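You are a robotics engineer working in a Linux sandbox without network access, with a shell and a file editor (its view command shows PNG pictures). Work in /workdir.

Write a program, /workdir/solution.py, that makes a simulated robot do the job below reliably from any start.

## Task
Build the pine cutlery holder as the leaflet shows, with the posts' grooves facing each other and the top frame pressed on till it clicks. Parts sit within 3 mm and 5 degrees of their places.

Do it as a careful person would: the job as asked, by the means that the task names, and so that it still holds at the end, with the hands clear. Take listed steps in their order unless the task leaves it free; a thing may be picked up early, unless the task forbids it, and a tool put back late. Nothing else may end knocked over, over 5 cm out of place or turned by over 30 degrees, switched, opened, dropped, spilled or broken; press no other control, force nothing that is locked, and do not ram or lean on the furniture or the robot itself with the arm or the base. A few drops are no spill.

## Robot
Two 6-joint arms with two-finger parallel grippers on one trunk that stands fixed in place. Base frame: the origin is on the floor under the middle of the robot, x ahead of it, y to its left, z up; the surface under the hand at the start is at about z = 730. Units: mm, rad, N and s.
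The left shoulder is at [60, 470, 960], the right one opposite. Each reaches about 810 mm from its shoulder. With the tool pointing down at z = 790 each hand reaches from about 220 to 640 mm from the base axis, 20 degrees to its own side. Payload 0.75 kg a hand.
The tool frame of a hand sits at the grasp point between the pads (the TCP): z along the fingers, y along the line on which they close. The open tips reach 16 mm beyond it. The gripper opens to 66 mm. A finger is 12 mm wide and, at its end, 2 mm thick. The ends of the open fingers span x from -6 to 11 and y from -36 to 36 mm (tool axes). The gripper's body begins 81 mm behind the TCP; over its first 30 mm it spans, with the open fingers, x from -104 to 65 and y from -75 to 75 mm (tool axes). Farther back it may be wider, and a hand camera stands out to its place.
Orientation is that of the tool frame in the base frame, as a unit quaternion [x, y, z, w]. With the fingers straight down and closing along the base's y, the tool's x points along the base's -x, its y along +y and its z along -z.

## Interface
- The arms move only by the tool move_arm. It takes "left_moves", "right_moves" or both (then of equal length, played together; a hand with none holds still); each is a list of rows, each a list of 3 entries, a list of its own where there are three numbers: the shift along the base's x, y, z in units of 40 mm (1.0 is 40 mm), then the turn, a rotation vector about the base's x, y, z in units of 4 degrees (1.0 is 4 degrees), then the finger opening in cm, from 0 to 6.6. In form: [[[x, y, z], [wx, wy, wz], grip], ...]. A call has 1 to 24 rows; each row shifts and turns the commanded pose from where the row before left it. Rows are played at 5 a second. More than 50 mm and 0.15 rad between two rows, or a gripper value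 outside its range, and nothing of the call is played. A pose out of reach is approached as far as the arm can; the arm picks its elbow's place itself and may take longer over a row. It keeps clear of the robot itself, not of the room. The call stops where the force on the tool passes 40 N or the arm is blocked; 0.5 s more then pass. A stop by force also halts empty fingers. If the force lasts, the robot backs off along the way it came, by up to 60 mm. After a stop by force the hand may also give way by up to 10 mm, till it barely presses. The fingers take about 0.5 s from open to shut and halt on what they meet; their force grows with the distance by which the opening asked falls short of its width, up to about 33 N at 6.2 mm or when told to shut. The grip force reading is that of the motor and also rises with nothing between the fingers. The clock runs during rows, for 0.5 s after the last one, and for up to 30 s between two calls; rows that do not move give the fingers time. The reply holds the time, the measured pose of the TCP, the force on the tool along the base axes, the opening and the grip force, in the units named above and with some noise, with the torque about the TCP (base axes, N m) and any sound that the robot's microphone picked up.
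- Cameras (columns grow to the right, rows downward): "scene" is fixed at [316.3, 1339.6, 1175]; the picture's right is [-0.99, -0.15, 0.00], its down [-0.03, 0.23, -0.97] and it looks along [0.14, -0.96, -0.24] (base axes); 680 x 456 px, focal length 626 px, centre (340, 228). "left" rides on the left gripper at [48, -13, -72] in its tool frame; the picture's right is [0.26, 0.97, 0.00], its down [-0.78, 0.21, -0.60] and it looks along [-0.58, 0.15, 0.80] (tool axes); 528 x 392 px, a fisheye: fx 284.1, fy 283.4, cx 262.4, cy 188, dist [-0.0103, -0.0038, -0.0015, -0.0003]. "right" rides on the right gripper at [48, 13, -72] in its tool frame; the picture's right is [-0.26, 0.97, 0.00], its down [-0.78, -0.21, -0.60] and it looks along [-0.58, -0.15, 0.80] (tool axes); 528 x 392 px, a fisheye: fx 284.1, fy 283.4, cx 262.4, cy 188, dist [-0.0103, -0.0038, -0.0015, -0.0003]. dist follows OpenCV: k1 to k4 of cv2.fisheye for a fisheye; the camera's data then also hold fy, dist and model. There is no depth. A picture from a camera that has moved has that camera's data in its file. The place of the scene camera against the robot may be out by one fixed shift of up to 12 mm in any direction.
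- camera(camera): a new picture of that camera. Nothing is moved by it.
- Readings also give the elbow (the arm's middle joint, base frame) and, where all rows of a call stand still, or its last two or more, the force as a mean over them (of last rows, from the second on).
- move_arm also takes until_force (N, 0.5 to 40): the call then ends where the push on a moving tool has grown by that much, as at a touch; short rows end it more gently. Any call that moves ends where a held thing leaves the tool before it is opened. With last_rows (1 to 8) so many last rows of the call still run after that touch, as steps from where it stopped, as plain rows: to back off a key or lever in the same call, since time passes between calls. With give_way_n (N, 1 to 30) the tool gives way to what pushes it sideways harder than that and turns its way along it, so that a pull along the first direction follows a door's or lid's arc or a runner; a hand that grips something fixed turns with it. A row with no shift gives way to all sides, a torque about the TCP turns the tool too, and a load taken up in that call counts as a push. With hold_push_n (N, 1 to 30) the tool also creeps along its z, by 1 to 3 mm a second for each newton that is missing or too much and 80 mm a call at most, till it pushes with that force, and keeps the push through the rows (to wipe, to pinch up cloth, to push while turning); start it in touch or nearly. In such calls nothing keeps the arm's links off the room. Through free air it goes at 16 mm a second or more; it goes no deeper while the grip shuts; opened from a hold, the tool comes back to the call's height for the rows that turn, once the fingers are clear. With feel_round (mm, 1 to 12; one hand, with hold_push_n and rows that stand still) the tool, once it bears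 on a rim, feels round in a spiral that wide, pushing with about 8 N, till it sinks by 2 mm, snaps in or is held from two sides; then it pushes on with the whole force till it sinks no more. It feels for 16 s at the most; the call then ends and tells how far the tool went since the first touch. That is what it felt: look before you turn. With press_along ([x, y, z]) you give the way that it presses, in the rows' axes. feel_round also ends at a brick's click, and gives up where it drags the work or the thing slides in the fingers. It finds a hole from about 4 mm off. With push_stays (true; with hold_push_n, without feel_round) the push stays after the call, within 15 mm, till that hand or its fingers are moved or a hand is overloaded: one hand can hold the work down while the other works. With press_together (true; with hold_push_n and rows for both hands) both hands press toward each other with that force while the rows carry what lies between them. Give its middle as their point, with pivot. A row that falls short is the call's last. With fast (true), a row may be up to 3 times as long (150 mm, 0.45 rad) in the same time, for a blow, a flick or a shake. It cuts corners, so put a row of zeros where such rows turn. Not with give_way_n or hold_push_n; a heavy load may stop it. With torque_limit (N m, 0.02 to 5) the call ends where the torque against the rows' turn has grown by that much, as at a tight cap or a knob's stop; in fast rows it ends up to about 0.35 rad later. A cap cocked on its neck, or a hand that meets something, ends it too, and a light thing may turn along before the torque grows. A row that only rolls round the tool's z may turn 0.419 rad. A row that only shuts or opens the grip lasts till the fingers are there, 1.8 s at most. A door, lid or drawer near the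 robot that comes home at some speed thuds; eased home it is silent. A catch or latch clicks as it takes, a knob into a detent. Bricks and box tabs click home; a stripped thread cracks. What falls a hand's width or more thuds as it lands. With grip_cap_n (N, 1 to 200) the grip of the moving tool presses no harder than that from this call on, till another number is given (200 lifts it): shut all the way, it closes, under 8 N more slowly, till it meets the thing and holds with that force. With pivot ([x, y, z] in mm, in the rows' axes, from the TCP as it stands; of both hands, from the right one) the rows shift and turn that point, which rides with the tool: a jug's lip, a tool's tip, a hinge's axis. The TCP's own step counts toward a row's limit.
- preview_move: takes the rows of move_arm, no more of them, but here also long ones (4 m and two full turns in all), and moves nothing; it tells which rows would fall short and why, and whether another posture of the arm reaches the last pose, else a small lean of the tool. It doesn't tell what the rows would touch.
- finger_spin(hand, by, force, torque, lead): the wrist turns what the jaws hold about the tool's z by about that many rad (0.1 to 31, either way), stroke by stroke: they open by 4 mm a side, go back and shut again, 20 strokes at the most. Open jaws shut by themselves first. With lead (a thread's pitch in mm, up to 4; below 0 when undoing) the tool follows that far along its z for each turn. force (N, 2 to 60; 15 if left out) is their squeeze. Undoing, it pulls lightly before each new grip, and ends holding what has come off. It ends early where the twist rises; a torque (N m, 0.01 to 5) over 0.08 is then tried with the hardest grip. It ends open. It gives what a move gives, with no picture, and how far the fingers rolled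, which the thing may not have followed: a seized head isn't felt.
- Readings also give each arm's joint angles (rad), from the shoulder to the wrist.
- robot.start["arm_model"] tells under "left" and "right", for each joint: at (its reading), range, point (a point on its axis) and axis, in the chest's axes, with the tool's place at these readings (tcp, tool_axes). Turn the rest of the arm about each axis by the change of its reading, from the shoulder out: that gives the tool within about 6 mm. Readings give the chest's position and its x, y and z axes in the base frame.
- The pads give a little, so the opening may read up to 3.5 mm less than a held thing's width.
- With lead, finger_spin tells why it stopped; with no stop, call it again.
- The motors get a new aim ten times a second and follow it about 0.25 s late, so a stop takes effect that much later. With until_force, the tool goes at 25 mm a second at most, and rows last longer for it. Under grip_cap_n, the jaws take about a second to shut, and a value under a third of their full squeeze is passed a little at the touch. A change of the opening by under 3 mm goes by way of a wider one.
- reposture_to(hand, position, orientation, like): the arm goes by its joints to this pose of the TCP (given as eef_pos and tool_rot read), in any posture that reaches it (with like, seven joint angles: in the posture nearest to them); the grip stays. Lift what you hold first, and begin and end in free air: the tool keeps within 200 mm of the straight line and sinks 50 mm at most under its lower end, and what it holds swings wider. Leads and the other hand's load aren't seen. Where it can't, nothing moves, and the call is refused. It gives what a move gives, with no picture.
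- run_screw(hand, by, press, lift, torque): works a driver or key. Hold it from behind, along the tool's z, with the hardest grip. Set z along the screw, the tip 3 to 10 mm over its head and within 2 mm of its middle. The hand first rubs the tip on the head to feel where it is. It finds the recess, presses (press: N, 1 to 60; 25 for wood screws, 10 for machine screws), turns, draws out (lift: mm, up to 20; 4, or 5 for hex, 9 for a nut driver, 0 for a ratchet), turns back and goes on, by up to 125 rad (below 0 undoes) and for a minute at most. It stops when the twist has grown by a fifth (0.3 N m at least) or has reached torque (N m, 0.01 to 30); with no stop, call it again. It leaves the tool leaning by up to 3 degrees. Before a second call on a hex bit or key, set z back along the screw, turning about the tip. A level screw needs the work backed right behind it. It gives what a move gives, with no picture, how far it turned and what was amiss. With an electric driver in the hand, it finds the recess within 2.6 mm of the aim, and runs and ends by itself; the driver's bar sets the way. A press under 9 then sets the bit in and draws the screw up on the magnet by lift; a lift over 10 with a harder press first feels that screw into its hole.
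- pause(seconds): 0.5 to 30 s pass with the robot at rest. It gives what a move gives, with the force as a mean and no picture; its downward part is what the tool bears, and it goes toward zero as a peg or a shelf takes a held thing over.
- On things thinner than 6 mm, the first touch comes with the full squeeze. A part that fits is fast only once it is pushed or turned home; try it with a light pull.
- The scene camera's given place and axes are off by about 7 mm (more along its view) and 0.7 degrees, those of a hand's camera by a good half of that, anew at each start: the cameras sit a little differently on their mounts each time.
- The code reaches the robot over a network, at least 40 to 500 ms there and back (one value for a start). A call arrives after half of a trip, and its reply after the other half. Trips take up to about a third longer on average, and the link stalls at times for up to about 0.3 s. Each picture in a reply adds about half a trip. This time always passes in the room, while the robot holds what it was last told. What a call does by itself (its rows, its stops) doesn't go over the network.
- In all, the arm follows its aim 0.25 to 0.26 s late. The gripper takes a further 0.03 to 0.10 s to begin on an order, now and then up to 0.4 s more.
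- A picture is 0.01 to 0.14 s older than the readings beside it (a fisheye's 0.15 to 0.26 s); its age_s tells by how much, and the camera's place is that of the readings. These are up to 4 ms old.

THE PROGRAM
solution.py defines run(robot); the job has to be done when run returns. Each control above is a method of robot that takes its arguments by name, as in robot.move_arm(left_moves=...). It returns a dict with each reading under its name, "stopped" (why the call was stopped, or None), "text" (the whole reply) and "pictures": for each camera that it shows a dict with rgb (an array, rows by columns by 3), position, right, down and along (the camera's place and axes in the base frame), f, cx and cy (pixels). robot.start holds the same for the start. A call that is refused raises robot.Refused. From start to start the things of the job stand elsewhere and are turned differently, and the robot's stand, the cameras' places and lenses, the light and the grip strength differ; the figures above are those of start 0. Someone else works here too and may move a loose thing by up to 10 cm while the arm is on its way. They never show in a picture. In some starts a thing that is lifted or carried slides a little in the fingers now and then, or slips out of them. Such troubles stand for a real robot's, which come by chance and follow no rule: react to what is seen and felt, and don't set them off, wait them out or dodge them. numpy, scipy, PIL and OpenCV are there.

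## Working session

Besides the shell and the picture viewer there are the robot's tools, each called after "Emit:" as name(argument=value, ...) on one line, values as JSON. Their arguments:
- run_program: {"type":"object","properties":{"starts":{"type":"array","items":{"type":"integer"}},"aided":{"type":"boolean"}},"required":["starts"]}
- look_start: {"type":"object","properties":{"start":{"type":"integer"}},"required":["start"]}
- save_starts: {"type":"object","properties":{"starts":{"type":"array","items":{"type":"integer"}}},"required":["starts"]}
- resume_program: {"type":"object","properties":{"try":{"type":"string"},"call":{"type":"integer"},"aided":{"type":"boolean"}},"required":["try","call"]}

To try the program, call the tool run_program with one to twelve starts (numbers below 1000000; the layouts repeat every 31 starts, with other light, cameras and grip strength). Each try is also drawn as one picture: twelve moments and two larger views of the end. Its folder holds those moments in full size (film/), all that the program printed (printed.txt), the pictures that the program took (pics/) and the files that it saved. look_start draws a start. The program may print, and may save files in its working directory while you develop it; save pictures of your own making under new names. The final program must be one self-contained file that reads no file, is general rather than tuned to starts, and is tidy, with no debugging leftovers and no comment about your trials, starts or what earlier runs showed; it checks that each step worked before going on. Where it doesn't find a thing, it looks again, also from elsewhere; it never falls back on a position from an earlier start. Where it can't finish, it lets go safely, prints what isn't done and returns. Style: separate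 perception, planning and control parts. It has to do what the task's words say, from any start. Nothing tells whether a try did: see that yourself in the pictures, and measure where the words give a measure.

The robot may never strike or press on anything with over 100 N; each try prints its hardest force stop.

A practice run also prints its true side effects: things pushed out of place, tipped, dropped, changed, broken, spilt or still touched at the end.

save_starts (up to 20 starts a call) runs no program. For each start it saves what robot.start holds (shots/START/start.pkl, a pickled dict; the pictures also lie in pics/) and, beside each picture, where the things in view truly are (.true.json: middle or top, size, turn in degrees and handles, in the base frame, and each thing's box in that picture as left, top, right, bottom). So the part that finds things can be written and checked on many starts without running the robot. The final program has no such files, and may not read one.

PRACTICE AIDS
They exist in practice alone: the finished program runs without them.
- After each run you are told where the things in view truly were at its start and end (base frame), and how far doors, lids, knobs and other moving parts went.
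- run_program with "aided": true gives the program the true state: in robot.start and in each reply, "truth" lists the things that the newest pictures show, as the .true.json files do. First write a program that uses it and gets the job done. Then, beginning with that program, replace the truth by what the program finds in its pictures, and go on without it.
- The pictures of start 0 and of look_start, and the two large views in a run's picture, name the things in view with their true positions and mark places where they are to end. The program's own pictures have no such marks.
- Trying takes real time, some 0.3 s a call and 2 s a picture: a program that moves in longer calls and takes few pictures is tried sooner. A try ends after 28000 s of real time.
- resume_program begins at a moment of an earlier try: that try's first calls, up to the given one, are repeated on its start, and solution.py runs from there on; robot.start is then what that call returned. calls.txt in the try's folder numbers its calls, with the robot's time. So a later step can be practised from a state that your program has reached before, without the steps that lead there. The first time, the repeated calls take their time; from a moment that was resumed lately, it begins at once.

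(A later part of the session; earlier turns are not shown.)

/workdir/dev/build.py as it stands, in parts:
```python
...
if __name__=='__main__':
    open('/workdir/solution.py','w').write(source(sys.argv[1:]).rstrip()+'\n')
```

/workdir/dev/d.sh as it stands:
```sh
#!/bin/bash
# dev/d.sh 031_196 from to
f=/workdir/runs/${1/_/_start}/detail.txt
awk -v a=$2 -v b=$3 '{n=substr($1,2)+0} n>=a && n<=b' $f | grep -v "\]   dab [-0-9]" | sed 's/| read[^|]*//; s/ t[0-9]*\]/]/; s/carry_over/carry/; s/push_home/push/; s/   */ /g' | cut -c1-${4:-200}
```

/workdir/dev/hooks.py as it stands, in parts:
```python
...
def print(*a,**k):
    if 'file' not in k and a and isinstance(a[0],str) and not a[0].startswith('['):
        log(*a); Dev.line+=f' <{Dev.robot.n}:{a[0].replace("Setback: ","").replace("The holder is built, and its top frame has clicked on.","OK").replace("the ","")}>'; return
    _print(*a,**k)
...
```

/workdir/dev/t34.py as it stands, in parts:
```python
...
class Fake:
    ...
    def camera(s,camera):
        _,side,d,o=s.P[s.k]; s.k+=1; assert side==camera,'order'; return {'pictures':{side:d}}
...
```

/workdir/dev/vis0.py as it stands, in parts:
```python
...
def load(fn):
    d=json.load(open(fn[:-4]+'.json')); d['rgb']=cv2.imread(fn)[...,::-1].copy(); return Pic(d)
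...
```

View /workdir/view/a.png

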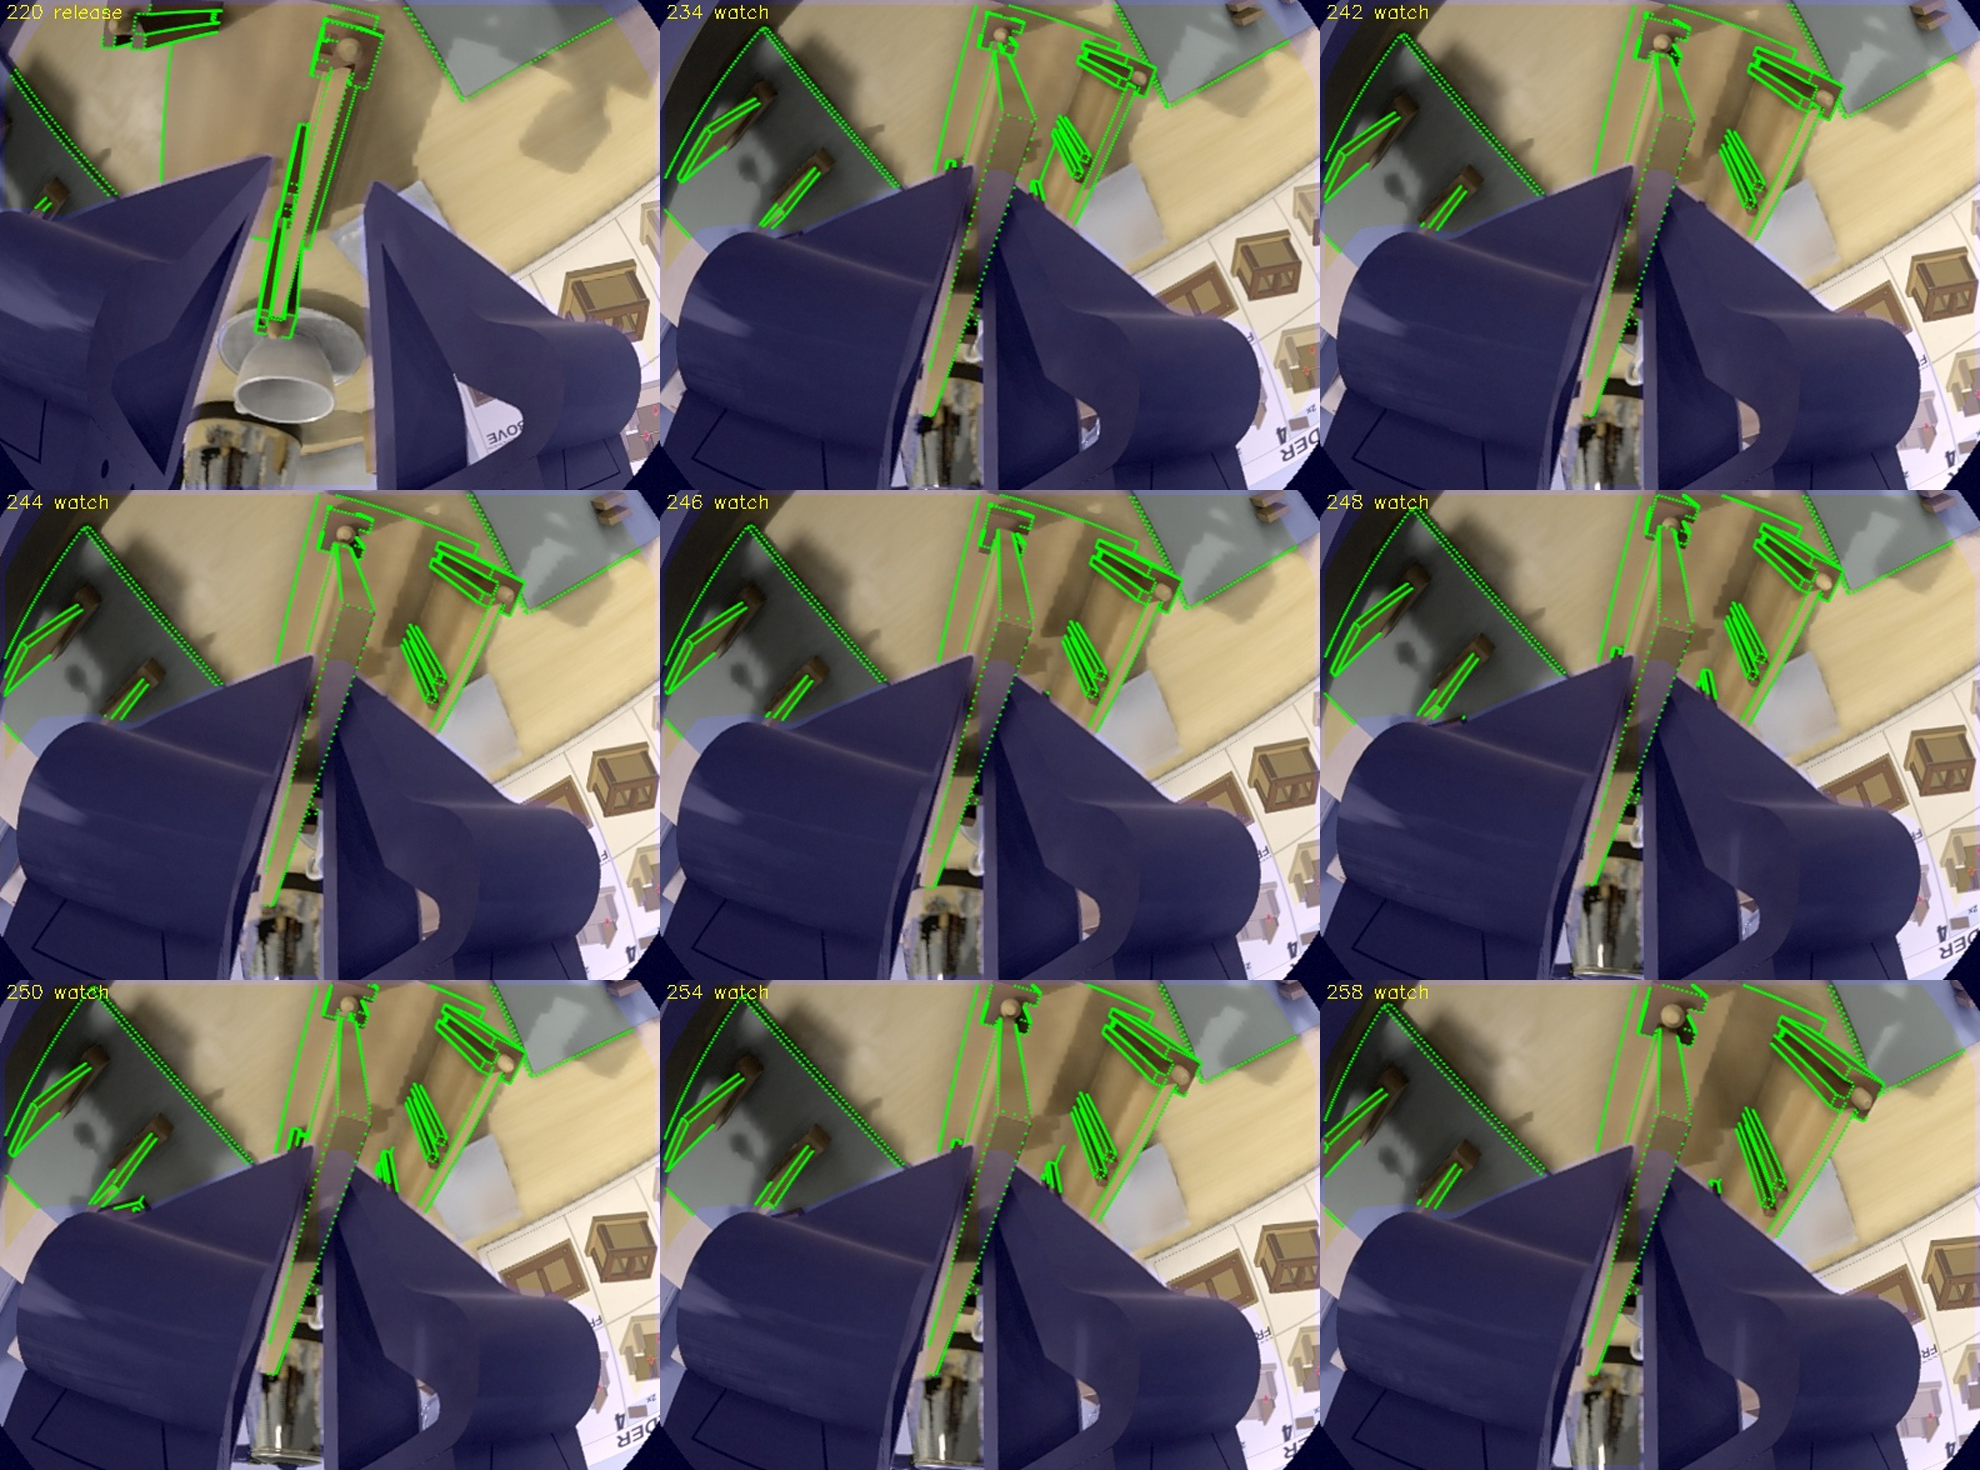

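```bash
cd /workdir; dev/d.sh 031_197 20 174 200 | grep -v "look pick\|carry"
```

```text
[21] locate base True 385.42 20.20 730.12 -0.01 -0.04 -51.91 base:127/0.88/0.99
[21] == corner post left part 1 lean 0 at [ 2. 0. 86.] slot [-62. -37.] cost 0.0 tip [0. 0. 0.]
[26] shut 16.9 32.9
[36] dab h 19.3 seen -0.02 -0.70 19.30 -0.06 -0.06 0.05 | held 1.35 0.04 -0.49 -0.66 0.43 0.07 | F [ 0. -1. 2.] 0.94 0.80 b1,p0
[38] dab h 17.4 seen -1.09 -0.18 17.40 0.10 0.31 -0.27 | held 1.45 0.04 -0.44 -0.62 0.83 0.05 | F [ 0. -1. 2.] 0.96 0.76 b1,p0
[40] dab h 16.1 seen -1.06 -0.44 16.08 -0.13 0.31 0.05 | held 1.50 0.05 -0.44 -0.58 0.99 0.03 | F [ 1. -2. 1.] 0.94 0.78 b1,p0
[42] dab h 14.8 seen -0.78 -0.30 14.75 -0.07 0.41 -0.15 | held 1.51 0.05 -0.44 -0.56 0.98 0.00 | F [-1. 0. 3.] 0.97 0.82 b1,p0
[44] dab h 16.6 seen 2.11 0.26 16.63 -0.03 -0.45 0.33 | held 1.36 0.06 -0.48 -0.55 0.48 0.03 | F [-0. -1. 3.] 0.96 0.77 b1,p0
[46] dab h 15.0 seen -2.12 0.29 14.96 -0.02 0.38 0.10 | held 1.35 0.06 -0.48 -0.55 0.42 0.05 | F [-2. 2. 2.] 0.96 0.80 b1,p0
[48] dab h 16.5 seen 0.94 0.41 16.49 0.03 0.14 0.11 | held 1.36 0.07 -0.48 -0.51 0.44 0.05 | F [-0. 1. 2.] 0.95 0.81 b1,p0
[50] dab h 16.7 seen 0.56 0.08 16.66 -0.08 0.18 0.04 | held 1.35 0.08 -0.48 -0.49 0.44 0.04 | F [ 0. -2. 2.] 0.95 0.83 b1,p0
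[52] lower h 10.8 seen 0.38 -0.02 10.84 -0.07 0.39 0.08 | held 1.44 0.07 -0.45 -0.47 0.75 0.02 | F [ 1. -2. 3.] 0.96 0.83 b1,p0
[54] lower h 8.7 seen 0.63 0.27 8.70 -0.17 0.04 -0.02 | held 1.36 0.08 -0.49 -0.48 0.46 0.03 | F [-0. -1. 3.] 0.95 0.78 b1,p0
[56] push dz -8.0 h 1.2 seen 0.54 0.51 1.21 -0.15 -0.28 -0.42 | held 1.37 0.09 -0.50 -0.48 0.50 0.03 | F [-1. -1. 3.] 0.95 0.82 b3,p0
[58] push dz -4.7 h -0.8 seen 0.51 0.35 -0.84 -0.15 -0.18 -0.48 | held 1.36 0.09 -0.50 -0.47 0.56 0.04 | F [-1. 1. 9.] 0.94 0.82 b3,p0
[62] look release ov2 True part 1:65/0.97/0.87 base:107/0.85/0.97 b0 proud -0.2
[62] fitted corner post dabs 8 blocked 0 final 0.00 0.00 0.00 0.00 0.00 0.00 part 1:60/0.82/0.67
[62] == corner post left part 2 lean 0 at [ 0. 2. 86.] slot [-62. 37.] cost 0.0 tip [0. 0. 0.]
[67] shut 16.7 33.4
[76] dab h 19.3 seen 0.66 -0.07 19.34 0.03 0.05 0.08 | held -1.79 0.04 -0.50 -0.54 0.27 0.33 | F [0. 0. 2.] 0.96 0.90 b1,p0
[78] dab h 16.0 seen 0.19 -1.74 16.01 -0.42 0.19 -0.23 | held -1.81 0.04 -0.47 -0.51 0.28 0.34 | F [-2. 1. 1.] 0.97 0.89 b1,p0
[80] dab h 16.4 seen -0.60 -0.25 16.44 -0.32 0.23 -0.17 | held -1.80 0.06 -0.49 -0.49 0.25 0.32 | F [-1. 0. 2.] 0.96 0.91 b1,p0
[82] lower h 12.8 seen -0.43 2.23 12.84 0.04 0.16 -0.08 | held -1.80 0.05 -0.48 -0.48 0.28 0.29 | F [ 1. -0. 6.] 0.96 0.90 b1,p0
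[82] blocked 13.0 mates [12.8] -> aim [0.3 0.08 0.79]
[84] dab h 18.0 seen 0.82 1.67 18.04 0.09 0.06 0.99 | held -1.76 0.06 -0.52 -0.44 0.20 0.27 | F [-0. -1. 2.] 0.98 0.89 b1,p0
[86] dab h 16.3 seen 0.69 0.00 16.33 -0.06 0.02 1.22 | held -1.74 0.06 -0.52 -0.41 0.16 0.26 | F [-0. 0. 2.] 0.97 0.91 b1,p0
[88] lower h 12.1 seen 0.49 1.13 12.07 0.04 0.01 0.58 | held -1.76 0.06 -0.55 -0.41 0.12 0.25 | F [-3. 3. 5.] 0.92 0.90 b1,p0
[90] lower h 8.6 seen -0.49 0.85 8.58 -0.24 0.09 0.49 | held -1.73 0.04 -0.53 -0.38 0.43 0.25 | F [-1. -0. 3.] 0.95 0.74 b1,p0
[92] push dz -8.0 h 0.5 seen -0.15 0.13 0.54 -0.06 -0.06 0.70 | held -1.75 0.04 -0.56 -0.37 0.46 0.25 | F [ 0. -1. 1.] 0.98 0.88 b3,p0
[94] push dz -4.0 h 0.0 seen -0.13 -0.11 0.04 -0.14 0.02 0.73 | held -1.76 0.04 -0.58 -0.36 0.47 0.26 | F [-2. 1. 9.] 0.98 0.89 b3,p0
[98] look release ov3 True part 2:61/0.97/0.95 base:82/0.89/0.97 b0 proud 0.2
[98] fitted corner post dabs 5 blocked 1 final 0.00 0.00 0.00 0.00 0.00 0.00 part 2:59/0.72/0.92
[98] == corner post left part 3 lean 15 at [-2. 0. 87.] slot [62. 37.] cost 0.4 tip [0. 0. 0.]
[109] shut 17.1 32.7
[119] dab h 18.8 seen 1.78 1.58 18.77 0.20 -0.21 0.33 | held 1.01 0.08 0.58 -0.35 0.69 0.20 | F [-2. 0. 2.] 0.84 0.93 b1,p0,p10
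[121] dab h 14.1 seen 0.85 -0.33 14.06 0.20 -0.31 -0.22 | held 1.00 0.08 0.60 -0.34 0.67 0.20 | F [-4. 3. 2.] 0.87 0.96 b1,p0,p10
[123] dab h 18.5 seen -1.68 0.12 18.52 0.17 0.22 0.02 | held 1.03 0.07 0.62 -0.32 0.71 0.18 | F [-0. -0. 2.] 0.85 0.94 b1,p0,p10
[125] dab h 17.2 seen -0.30 -0.04 17.19 0.24 -0.01 0.22 | held 1.03 0.07 0.60 -0.30 0.70 0.16 | F [-2. -0. 1.] 0.85 0.94 b1,p0,p10
[127] lower h 9.4 seen -0.50 -0.07 9.38 0.23 -0.08 0.10 | held 1.03 0.08 0.62 -0.28 0.76 0.15 | F [ 2. -3. 2.] 0.86 0.94 b1,p0,p10
[129] push dz -8.0 h 3.5 seen -0.65 0.13 3.47 0.38 0.12 -0.37 | held 1.03 0.08 0.62 -0.27 0.80 0.14 | F [ 1. -2. 2.] 0.86 0.97 b3,p0,p10
[131] push dz -7.0 h -0.2 seen -1.44 -0.08 -0.16 0.37 0.55 -0.27 | held 0.97 0.07 0.52 -0.21 0.41 0.17 | F [ 1. -0. 6.] 0.82 0.95 b3,p0,p10
[133] push dz -3.5 h -0.3 seen -1.68 -0.00 -0.33 0.45 0.08 -0.31 | held 1.12 0.06 0.36 -0.15 1.37 0.18 | F [ 3. -4. 10.] 0.84 0.96 b3,p0,p10
[137] look release ov4 True part 3:140/0.88/0.74 base:31/0.94/0.89 b0 proud -0.2
[137] fitted corner post dabs 4 blocked 0 final 0.00 0.00 0.00 0.00 0.00 0.00 part 3:107/0.53/0.81
[137] == corner post left part 4 lean 15 at [-0. -2. 87.] slot [ 62. -37.] cost 0.5 tip [0. 0. 0.]
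[145] shut 16.9 32.7
[155] dab h 19.3 seen 0.74 0.89 19.34 0.30 -0.10 -0.08 | held 1.53 0.13 -0.08 0.13 -0.58 -0.36 | F [-6. 8. 1.] 0.93 0.88 b1,p0
[157] dab h 18.8 seen -1.24 -2.93 18.84 -0.21 -0.01 0.02 | held 1.51 0.12 -0.09 0.11 -0.57 -0.34 | F [ 1. -1. 2.] 0.93 0.85 b1,p0
[159] dab h 18.0 seen 0.04 -1.18 17.95 -0.53 -0.04 0.23 | held 1.53 0.12 -0.08 0.04 -0.60 -0.30 | F [ 1. -0. 3.] 0.93 0.88 b1,p0
[161] dab h 17.2 seen -0.18 -0.33 17.21 -0.39 0.16 0.01 | held 1.52 0.12 -0.06 0.02 -0.61 -0.26 | F [ 0. -2. 2.] 0.92 0.90 b1,p0
[163] lower h 11.0 seen 0.01 -0.24 11.05 -0.53 0.19 -0.13 | held 1.55 0.12 -0.07 0.02 -0.53 -0.25 | F [ 1. -2. 3.] 0.92 0.90 b1,p0
[165] lower h 5.2 seen 0.15 0.09 5.24 -0.24 0.11 0.06 | held 1.56 0.12 -0.08 -0.01 -0.62 -0.23 | F [-6. 8. 2.] 0.91 0.87 b1,p0
[167] push dz -8.0 h 0.4 seen 0.18 -0.46 0.36 -0.15 0.15 0.15 | held 1.58 0.12 -0.09 -0.06 -0.55 -0.21 | F [-2. 2. 5.] 0.92 0.87 b3,p0
[169] push dz -3.9 h 0.2 seen 0.28 -0.59 0.19 0.51 -0.11 -0.01 | held 1.62 0.11 -0.17 -0.29 0.60 -0.04 | F [ 1. -4. 10.] 0.91 0.90 b3,p0
[173] look release ov6 True part 4:89/0.88/0.88 base:26/0.90/1.00 b0 proud 0.0
[173] fitted corner post dabs 4 blocked 0 final 0.00 0.00 0.00 0.00 0.00 0.00 part 4:88/0.90/0.90
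[173] == wide panel left part 5 lean 0 at [25. 0. 78.] slot [ 0. 37.] cost 0.2 tip [0. 0. 0.]
```

```bash
cd /workdir; sed -n '232,242p' runs/031_start197/calls.txt | cut -c1-150; cat > dev/rp.py <<'EOF'
# replay calls of an earlier run, printing the truth: python dev/rp.py 031_197 from to
import sys
run,a,b=sys.argv[1],int(sys.argv[2]),int(sys.argv[3])
open('/workdir/solution.py','w').write(f'''
import pickle, numpy as np
def run(robot):
    log=pickle.load(open('/workdir/runs/{run.replace("_","_start")}/log.pkl','rb'))
    last={{}}
    for n in range({a}+1,{b}+1):
        name,args,_=log[n-1]
        if name=='camera': continue
        getattr(robot,name)(**args)
        o=robot.camera(camera='scene')
        if n=={a}+1: print(str(o['truth'])[:700])
        T=o['truth']
        line=''
        for t in (T.items() if isinstance(T,dict) else [(t.get('name'),t) for t in T]):
            k,v=t
            p=v.get('middle') or v.get('top') or v.get('position')
            if p is None: continue
            if k in last and np.abs(np.array(p)-last[k]).max()>.6: line+=f' {{k}}:{{np.round(np.array(p)-last[k],1)}}'
            last[k]=np.array(p)
        print(n,line)
''')
EOF
python - <<'EOF'
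import pickle
L=pickle.load(open('/workdir/runs/031_start197/log.pkl','rb')); print(type(L), len(L), [ (i+1,L[i][0]) for i in range(232,242)] if isinstance(L,list) else L.keys())
EOF
ls shots | head -3; cat shots/0/pics/*scene*.true.json | head -c 900
```

```text
232 367.4 s move_arm
233 369.3 s move_arm
234 369.4 s camera
235 372.5 s move_arm
236 372.5 s camera
237 376.6 s move_arm
238 376.6 s camera
239 379.3 s move_arm
240 379.3 s camera
241 384.1 s move_arm
242 384.2 s camera
<class 'list'> 482 [(233, 'move_arm'), (234, 'camera'), (235, 'move_arm'), (236, 'camera'), (237, 'move_arm'), (238, 'camera'), (239, 'move_arm'), (240, 'camera'), (241, 'move_arm'), (242, 'camera')]
0
1
10
{"time_s": 0.0, "things": [{"name": "pine base", "centre": [480.0, 100.0, 740.0], "size": [160.0, 110.0, 20.0], "yaw": 98.0, "tilt": 0, "foot_top_z": [730.0, 750.0], "box": [327, 271, 382, 305]}, {"name": "corner post", "centre": [395.0, 462.0, 793.0], "size": [18.0, 18.0, 109.0], "yaw": 0.0, "tilt": 0, "foot_top_z": [738.0, 847.0], "box": [373, 301, 386, 364]}, {"name": "corner post", "centre": [394.0, 396.0, 793.0], "size": [18.0, 18.0, 109.0], "yaw": -90.0, "tilt": 0, "foot_top_z": [738.0, 847.0], "box": [378, 286, 390, 346]}, {"name": "corner post", "centre": [394.0, 330.0, 793.0], "size": [18.0, 18.0, 109.0], "yaw": 180.0, "tilt": 0, "foot_top_z": [738.0, 847.0], "box": [382, 273, 393, 329]}, {"name": "corner post", "centre": [393.0, 264.0, 793.0], "size": [18.0, 18.0, 109.0], "yaw": 0.0, "tilt": 0, "foot_top_z": [738.0, 847.0], "box": [385, 262, 396, 315]}, {"name": "wide panel", "
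```

```bash
cd /workdir; cat > dev/rp.py <<'EOF'
# replay calls of an earlier run, printing the truth: python dev/rp.py 031_197 from to
import sys
run,a,b=sys.argv[1],int(sys.argv[2]),int(sys.argv[3])
open('/workdir/solution.py','w').write(f'''
import pickle, numpy as np
def run(robot):
    log=pickle.load(open('/workdir/runs/{run.replace("_","_start")}/log.pkl','rb'))
    for n in range({a}+1,{b}+1):
        name,args,_=log[n-1]
        if name=='camera': continue
        getattr(robot,name)(**args)
        T=robot.camera(camera='scene')['truth']
        T=T['things'] if isinstance(T,dict) else T
        print(n,' | '.join(t['name'][0]+' '+','.join(f'{{x:.0f}}' for x in t['centre'])+f" y{{t['yaw']:.0f}} t{{t['tilt']}}" for t in T if t['name'] in ('pine base','corner post','wide panel')))
''')
EOF
python dev/rp.py 031_197 237 266
```

```text
(no output)
```

Emit:
resume_program(try="031_start197", call=237, aided=true)

```text
start 197: the program ran to its end; ended at 412 s after 28 calls; force stops 0; side effects: ch long1 is still touched; picture: runs/033_start197/film.png
truly, at the start (base frame, mm): pine base middle [379.0, 22.0, 740.0], turned 129.0 degrees; corner post middle [224.0, 390.0, 793.0], turned 0.0 degrees; corner post middle [224.0, 324.0, 793.0], turned -90.0 degrees; corner post middle [223.0, 258.0, 793.0], turned 180.0 degrees; corner post middle [223.0, 192.0, 793.0], turned 0.0 degrees; wide panel middle [306.0, 289.0, 782.0], turned 90.0 degrees; wide panel middle [391.0, 288.0, 782.0], turned 90.0 degrees; narrow panel middle [219.0, -164.0, 782.0], turned -93.0 degrees; narrow panel middle [304.0, -169.0, 782.0], turned -93.0 degrees; narrow panel middle [388.0, -173.0, 782.0], turned -93.0 degrees; top frame middle [359.0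, -309.0, 752.0], turned -111.0 degrees; post board middle [309.0, 289.0, 743.0], turned -90.0 degrees; panel board middle [300.0, -243.0, 743.0], turned -93.0 degrees; cup middle [564.0, -117.0, 767.0], turned -86.0 degrees; saucer middle [563.0, -100.0, 741.0], turned -90.0 degrees; silver sachet middle [537.0, 48.0, 733.0]
truly, at the end (base frame, mm): pine base middle [377.0, 26.0, 740.0], turned 129.0 degrees; corner post middle [307.0, 54.0, 792.0], turned -52.0 degrees; corner post middle [367.0, 98.0, 791.0], turned -141.0 degrees; corner post middle [444.0, 1.0, 791.0], turned 129.0 degrees; corner post middle [391.0, -51.0, 792.0], turned 40.0 degrees; wide panel middle [403.0, 48.0, 794.0], turned 129.0 degrees; wide panel middle [347.0, 8.0, 797.0], turned -52.0 degrees; narrow panel middle [219.0, -164.0, 782.0], turned -93.0 degrees; narrow panel middle [304.0, -169.0, 782.0], turned -93.0 degrees; narrow panel middle [388.0, -173.0, 782.0], turned -93.0 degrees; top frame middle [359.0, -309.0, 752.0], turned -111.0 degrees; silver sachet middle [537.0, 48.0, 733.0]; post board middle [309.0, 289.0, 743.0], turned -90.0 degrees; cup middle [564.0, -117.0, 767.0], turned -86.0 degrees; saucer middle [563.0, -100.0, 741.0], turned -90.0 degrees; panel board middle [300.0, -243.0, 743.0], turned -93.0 degrees
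239 p 377,26,740 y129 t0 | c 310,51,791 y-51 t0 | c 366,99,792 y-141 t1 | c 445,1,791 y129 t0 | c 387,-45,791 y39 t0 | w 403,48,794 y129 t0 | w 350,6,885 y-51 t1
241 p 377,26,740 y129 t0 | c 309,52,792 y-51 t1 | c 366,99,792 y-141 t1 | c 445,1,791 y129 t0 | c 387,-45,791 y39 t0 | w 403,48,794 y129 t0 | w 349,7,883 y-51 t0
243 p 377,26,740 y129 t0 | c 309,52,792 y-51 t2 | c 366,99,792 y-141 t1 | c 445,1,791 y129 t0 | c 387,-45,791 y39 t0 | w 403,48,794 y129 t0 | w 348,7,883 y-51 t1
245 p 377,26,740 y129 t0 | c 309,52,792 y-51 t1 | c 367,98,792 y-141 t0 | c 445,1,792 y129 t0 | c 387,-45,791 y39 t0 | w 403,48,794 y129 t0 | w 346,8,883 y-52 t7
247 p 377,26,740 y129 t0 | c 309,52,791 y-51 t0 | c 367,98,792 y-141 t0 | c 445,1,791 y129 t0 | c 387,-45,791 y39 t0 | w 403,48,794 y129 t0 | w 346,7,892 y-51 t2
249 p 377,26,740 y129 t0 | c 309,52,791 y-51 t0 | c 367,98,792 y-141 t0 | c 445,1,791 y129 t0 | c 387,-45,791 y39 t0 | w 403,48,794 y129 t0 | w 350,7,892 y-51 t1
251 p 377,26,740 y129 t0 | c 309,52,792 y-51 t1 | c 367,98,791 y-141 t0 | c 445,1,791 y129 t0 | c 387,-45,791 y39 t0 | w 403,48,794 y129 t0 | w 348,7,884 y-52 t1
253 p 377,26,740 y129 t0 | c 309,53,792 y-51 t2 | c 367,98,791 y-141 t0 | c 445,1,791 y129 t0 | c 388,-45,792 y39 t1 | w 403,48,794 y129 t0 | w 348,6,878 y-52 t1
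255 p 377,26,740 y129 t0 | c 308,53,792 y-51 t2 | c 367,98,791 y-141 t0 | c 445,1,791 y129 t0 | c 388,-45,792 y39 t1 | w 403,48,794 y129 t0 | w 348,7,870 y-52 t1
257 p 377,26,740 y129 t0 | c 308,53,792 y-51 t3 | c 367,98,791 y-141 t0 | c 445,1,791 y129 t0 | c 388,-45,792 y39 t0 | w 403,48,794 y129 t0 | w 348,7,857 y-52 t1
259 p 377,26,740 y129 t0 | c 308,54,792 y-51 t3 | c 367,98,791 y-141 t0 | c 445,1,791 y129 t0 | c 388,-45,792 y39 t1 | w 403,48,794 y129 t0 | w 348,7,838 y-52 t1
261 p 377,26,740 y129 t0 | c 307,55,792 y-52 t4 | c 367,98,791 y-141 t0 | c 444,1,791 y129 t0 | c 388,-46,792 y39 t2 | w 403,48,794 y129 t0 | w 348,7,819 y-52 t1
263 p 377,27,740 y129 t0 | c 306,55,792 y-52 t5 | c 367,98,791 y-141 t0 | c 444,1,791 y129 t0 | c 390,-49,792 y39 t5 | w 403,48,794 y129 t0 | w 348,6,804 y-52 t1
265 p 377,26,740 y129 t0 | c 307,54,792 y-52 t4 | c 367,98,792 y-141 t0 | c 444,1,791 y129 t0 | c 391,-50,792 y40 t8 | w 403,48,794 y129 t0 | w 347,8,797 y-52 t4
```

```bash
cd /workdir; cat dev/replay.py; cat dev/lib.py; grep -o "proud[0-9]*" runs/0{25,26,27,28,29,30,31}_*/printed.txt | sort | uniq -c; for s in 204 212; do tail -1 runs/031_start$s/printed.txt; done
```

```text
"""replays the perception of the fits in logged runs: python replay.py batch start[:n] ..."""
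from lib import *
import re,glob,os
PLACES=sum(LEAFLET,[])
def f6(v): return ' '.join(f'{x:5.1f}' for x in np.r_[v[:3],v[3:]/DEG])
class FakeHands: pass
AM=[]; _lm=Scene.let_move
def lm(S,b,a): AM.append(f'{b.name[0]}{a:.0f}'); _lm(S,b,a)
Scene.let_move=lm
def episodes(run):
    L=open(f'/workdir/runs/{run}/detail.txt').read().split('\n'); out=[]
    for i,l in enumerate(L):
        m=re.match(r'\[(\d+) t\d+\] == (\w+ ?\w*) (left|right) (part \d+|top frame) lean (\S+) at .* slot \[\s*(\S+)\s+(\S+?)\s*\]',l)
        if m and '== slide' not in L[i+1] and os.path.exists(f'/workdir/runs/{run}/cp{m[1]}.pkl'):
            ev=[]
            for l in L[i+1:]:
                if ' == ' in l or 'Setback' in l or 'look release' in l: break
                k=re.match(r'\[(\d+) t\d+\]\s+(look pick|shut|carry_over|dab(?= +h)|enter|lower|push_home)',l)
                if k: ev.append((int(k[1]),k[2],l))
            if any(e[1]=='carry_over' for e in ev) and any(e[1]=='shut' for e in ev): out.append((int(m[1]),m[2],m[3],m[4],int(m[5]),(float(m[6]),float(m[7])),ev))
    return out
STOP=int(os.environ.get('STOP',1e9))
def replay(run,P,ep,verbose=False,ims=None):
    n0,pname,side,partname,lean,xy,ev=ep
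    d=pickle.load(open(f'/workdir/runs/{run}/cp{n0}.pkl','rb')); j=Job.__new__(Job); S=j.scene=Scene(d['S']['joints']); K=j.kit=Kit(S); Bd={n.name:n for n in S.nodes}
    for n,(p,l,k) in zip(S.nodes,d['nodes']): n.parent,n.local,n.known=Bd.get(p,p),l,k
    vars(S).update(d['S'])
    for b in K.racks:
        if b.parent in K.boards: K.shelve(b)
    for i,n in d['filled'].items(): K.settle(PLACES[i],min(PLACES[i].slots,key=lambda own:np.abs(own-Bd[n].local)[:3,:3].sum()),Bd[n])
    place=next(p for p in PLACES if p.name==pname and np.allclose(p.slots[0][:2,3],xy)); part=Bd[partname]
    j.hands=FakeHands(); t=None; byn={p[0]+1:p for p in P}; merits=[]; amounts=''
    for n,what,line in ev:
        if what=='shut':
            G=GRASPS[part.shape]; rel=invert(S.pose(part))@S.pose(side)
            k=min(range(len(G.tools)),key=lambda k:np.linalg.norm(offset(G.tools[k],rel)*(1,1,1,100,100,100)))
            t=Transfer(side,part,K.base,place,place.slots[0],k,0); S.grip(part,side,t.grasp); j.held=t; first=True; continue
        if n>STOP: break
        _,s,data,reply=byn[n]; S.joints={s:read_joints(reply,s) for s in SIDES}
        p=Picture(data,reply,side,d['H']['white'][side]); j.hands.picture=lambda side:(S.take_in(p),p)[1]
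        try:
            if t is None: j.inspect(side,part)
            elif what=='look pick': j.check_hold(t)
            else:
                if first: t.slot=min(place.slots,key=lambda s:abs(offset(S.pose(K.base)@s,S.pose(part))[5]))
                j.watch(t,give=4 if first else 2 if what=='push_home' else 1); first=False
        except Trouble as e: amounts+='!'; verbose and print(e)
        last=','.join(AM); amounts+=str(len(AM)); AM.clear()
        if t: merits.append((S.merit(p,[part]),S.merit(p,S.family(K.base)))); held=offset(PADS,part.local@t.grasp@PADS)
        if verbose: print(n,what,last,*([f6(j.miss(t)),'|',f6(held),np.round(merits[-1],2),S.runs_in_sight(p,[part])] if t else [np.round(S.support(p,part),2)]))
        if ims is not None: ims.append(draw(S,p,1,text=f'{n} {what}'))
    replay.state=j,t,p
    old=np.array(re.search(r'seen (.*?) \|',ev[-1][2])[1].split(),float)
    print(run[-3:],f'{n0:4d}',pname[0]+side[0],f'{lean:3d} miss',f6(j.miss(t)),'| old',f6(old*(1,1,1,DEG,DEG,DEG)),'| held',f6(held),np.round(np.median(merits[1:],0),2),amounts,flush=True)
if __name__=='__main__':
  for a in sys.argv[2:]:
    st,*ns=a.split(':'); run=f'{sys.argv[1]}_start{st}'; P=pictures_of(run)
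    for ep in episodes(run):
        if not ns: replay(run,P,ep)
        elif str(ep[0]) in ns: ims=[]; replay(run,P,ep,True,ims); sheet(ims[:4]+ims[4:-4][::max(1,(len(ims)-8+3)//4)][:4]+ims[-4:],4,'/workdir/view/a.png')
"""dev: all of src in this namespace, plus drawing and truth helpers"""
import glob as _g, pickle, json, sys, time
for _f in sorted(_g.glob('/workdir/dev/src/*.py')): exec(compile(open(_f).read(),_f,'exec'))
exec(open('/workdir/dev/tools.py').read())
      1 runs/026_start168/printed.txt:proud8
      1 runs/026_start171/printed.txt:proud3
      3 runs/031_start197/printed.txt:proud5
[500 t906]  Pl10 cl5:5 cl0:13b4 cl5:3 cl0:3 wl0:4 <272:wide panel stuck on its way down.> <303:wide panel stuck on its way down.> ~-9 wl0:4 er-5:2 er-15:5 dr5:2 !snap tr0:2 <500:OK> | cpu 97s
[476 t948]  Pl20 cl0:2 cl0:8b1 cl10:5 cl20:3 wl5:14b2 wl0:3 er0:2 [Sr0e] er5:4 dr0:3b1 !snap tr0:2 <476:OK> | cpu 91s
```

```bash
cd /workdir; grep -n "Setback" runs/031_start204/detail.txt; grep "== " runs/031_start204/detail.txt runs/031_start212/detail.txt | cut -c1-140
```

```text
174:[272 t483] Setback: the wide panel stuck on its way down.
190:[303 t547] Setback: the wide panel stuck on its way down.
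runs/031_start204/detail.txt:[21 t41] == push left 10 at [ 80. -20.] (409,38,25) -> (329,17,5)
runs/031_start204/detail.txt:[30 t64] == corner post left part 4 lean 5 at [-0. -2. 86.] slot [-62. -37.] cost 0.1 tip [0. 0. 0.]
runs/031_start204/detail.txt:[68 t126] == corner post left part 2 lean 0 at [ 0.  2. 86.] slot [62. 37.] cost 0.0 tip [0. 0. 0.]
runs/031_start204/detail.txt:[134 t238] == corner post left part 3 lean 5 at [-2.  0. 86.] slot [ 62. -37.] cost 0.1 tip [0. 0. 0.]
runs/031_start204/detail.txt:[169 t296] == corner post left part 1 lean 0 at [ 2.  0. 86.] slot [-62.  37.] cost 0.0 tip [0. 0. 0.]
runs/031_start204/detail.txt:[201 t350] == wide panel left part 5 lean 0 at [25.  0. 78.] slot [ 0. 37.] cost 0.3 tip [0. 0. 0.]
runs/031_start204/detail.txt:[243 t422] == wide panel left part 6 lean 0 at [-25.   0.  78.] slot [  0. -37.] cost 0.5 tip [0. 0. 0.]
runs/031_start204/detail.txt:[287 t518] == wide panel left part 6 lean 0 at [-25.   0.  78.] slot [  0. -37.] cost 0.5 tip [0. 0. 0.]
runs/031_start204/detail.txt:[318 t582] == wide panel left part 6 lean 0 at [-25.   0.  78.] slot [  0. -37.] cost 0.5 tip [0. 0. 0.]
runs/031_start204/detail.txt:[354 t642] == end panel right part 7 lean -5 at [-1.  0. 77.] slot [-62.   0.] cost 0.1 tip [0. 0. 0.]
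runs/031_start204/detail.txt:[392 t709] == end panel right part 8 lean -15 at [-10.  -0.  77.] slot [62.  0.] cost 1.2 tip [0. 0. 0.]
runs/031_start204/detail.txt:[435 t788] == divider right part 9 lean 5 at [ 8.  0. 78.] slot [0. 0.] cost 0.2 tip [0. 0. 0.]
runs/031_start204/detail.txt:[471 t849] == top frame right top frame lean 0 at [ 0.  2. 23.] slot [0. 0.] cost 0.1 tip [0. 0. 0.]
runs/031_start212/detail.txt:[21 t45] == push left 20 at [ 0. 55.] (455,11,-86) -> (366,5,-86)
runs/031_start212/detail.txt:[31 t75] == corner post left part 2 lean 0 at [ 0.  2. 86.] slot [-62.  37.] cost 0.0 tip [0. 0. 0.]
runs/031_start212/detail.txt:[62 t132] == corner post left part 1 lean 0 at [ 2.  0. 86.] slot [-62. -37.] cost 0.0 tip [0. 0. 0.]
runs/031_start212/detail.txt:[108 t224] == corner post left part 4 lean 10 at [-0. -2. 86.] slot [ 62. -37.] cost 0.4 tip [0. 0. 0.]
runs/031_start212/detail.txt:[144 t292] == corner post left part 3 lean 20 at [-2.  0. 87.] slot [62. 37.] cost 1.1 tip [0. 0. 0.]
runs/031_start212/detail.txt:[178 t357] == wide panel left part 5 lean 5 at [34.  0. 78.] slot [ 0. 37.] cost 0.3 tip [0. 0. 0.]
runs/031_start212/detail.txt:[249 t506] == wide panel left part 6 lean 0 at [-25.   0.  78.] slot [  0. -37.] cost 0.3 tip [0. 0. 0.]
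runs/031_start212/detail.txt:[295 t597] == end panel right part 8 lean 0 at [ 9.  0. 78.] slot [62.  0.] cost 0.1 tip [0. 0. 0.]
runs/031_start212/detail.txt:[336 t676] == end panel right part 8 lean 0 at [ 9.  0. 78.] slot [62.  0.] cost 0.1 tip [0. 0. 0.]
runs/031_start212/detail.txt:[336 t676] == slide (373,16,-85) -> (337,8,-37)
runs/031_start212/detail.txt:[360 t718] == end panel right part 7 lean 5 at [ 8.  0. 78.] slot [-62.   0.] cost 0.2 tip [0. 0. 0.]
runs/031_start212/detail.txt:[406 t807] == divider right part 9 lean 0 at [ 9.  0. 78.] slot [0. 0.] cost 0.1 tip [0. 0. 0.]
runs/031_start212/detail.txt:[447 t882] == top frame right top frame lean 0 at [ 0.  2. 23.] slot [0. 0.] cost 0.1 tip [0. 0. 0.]
```

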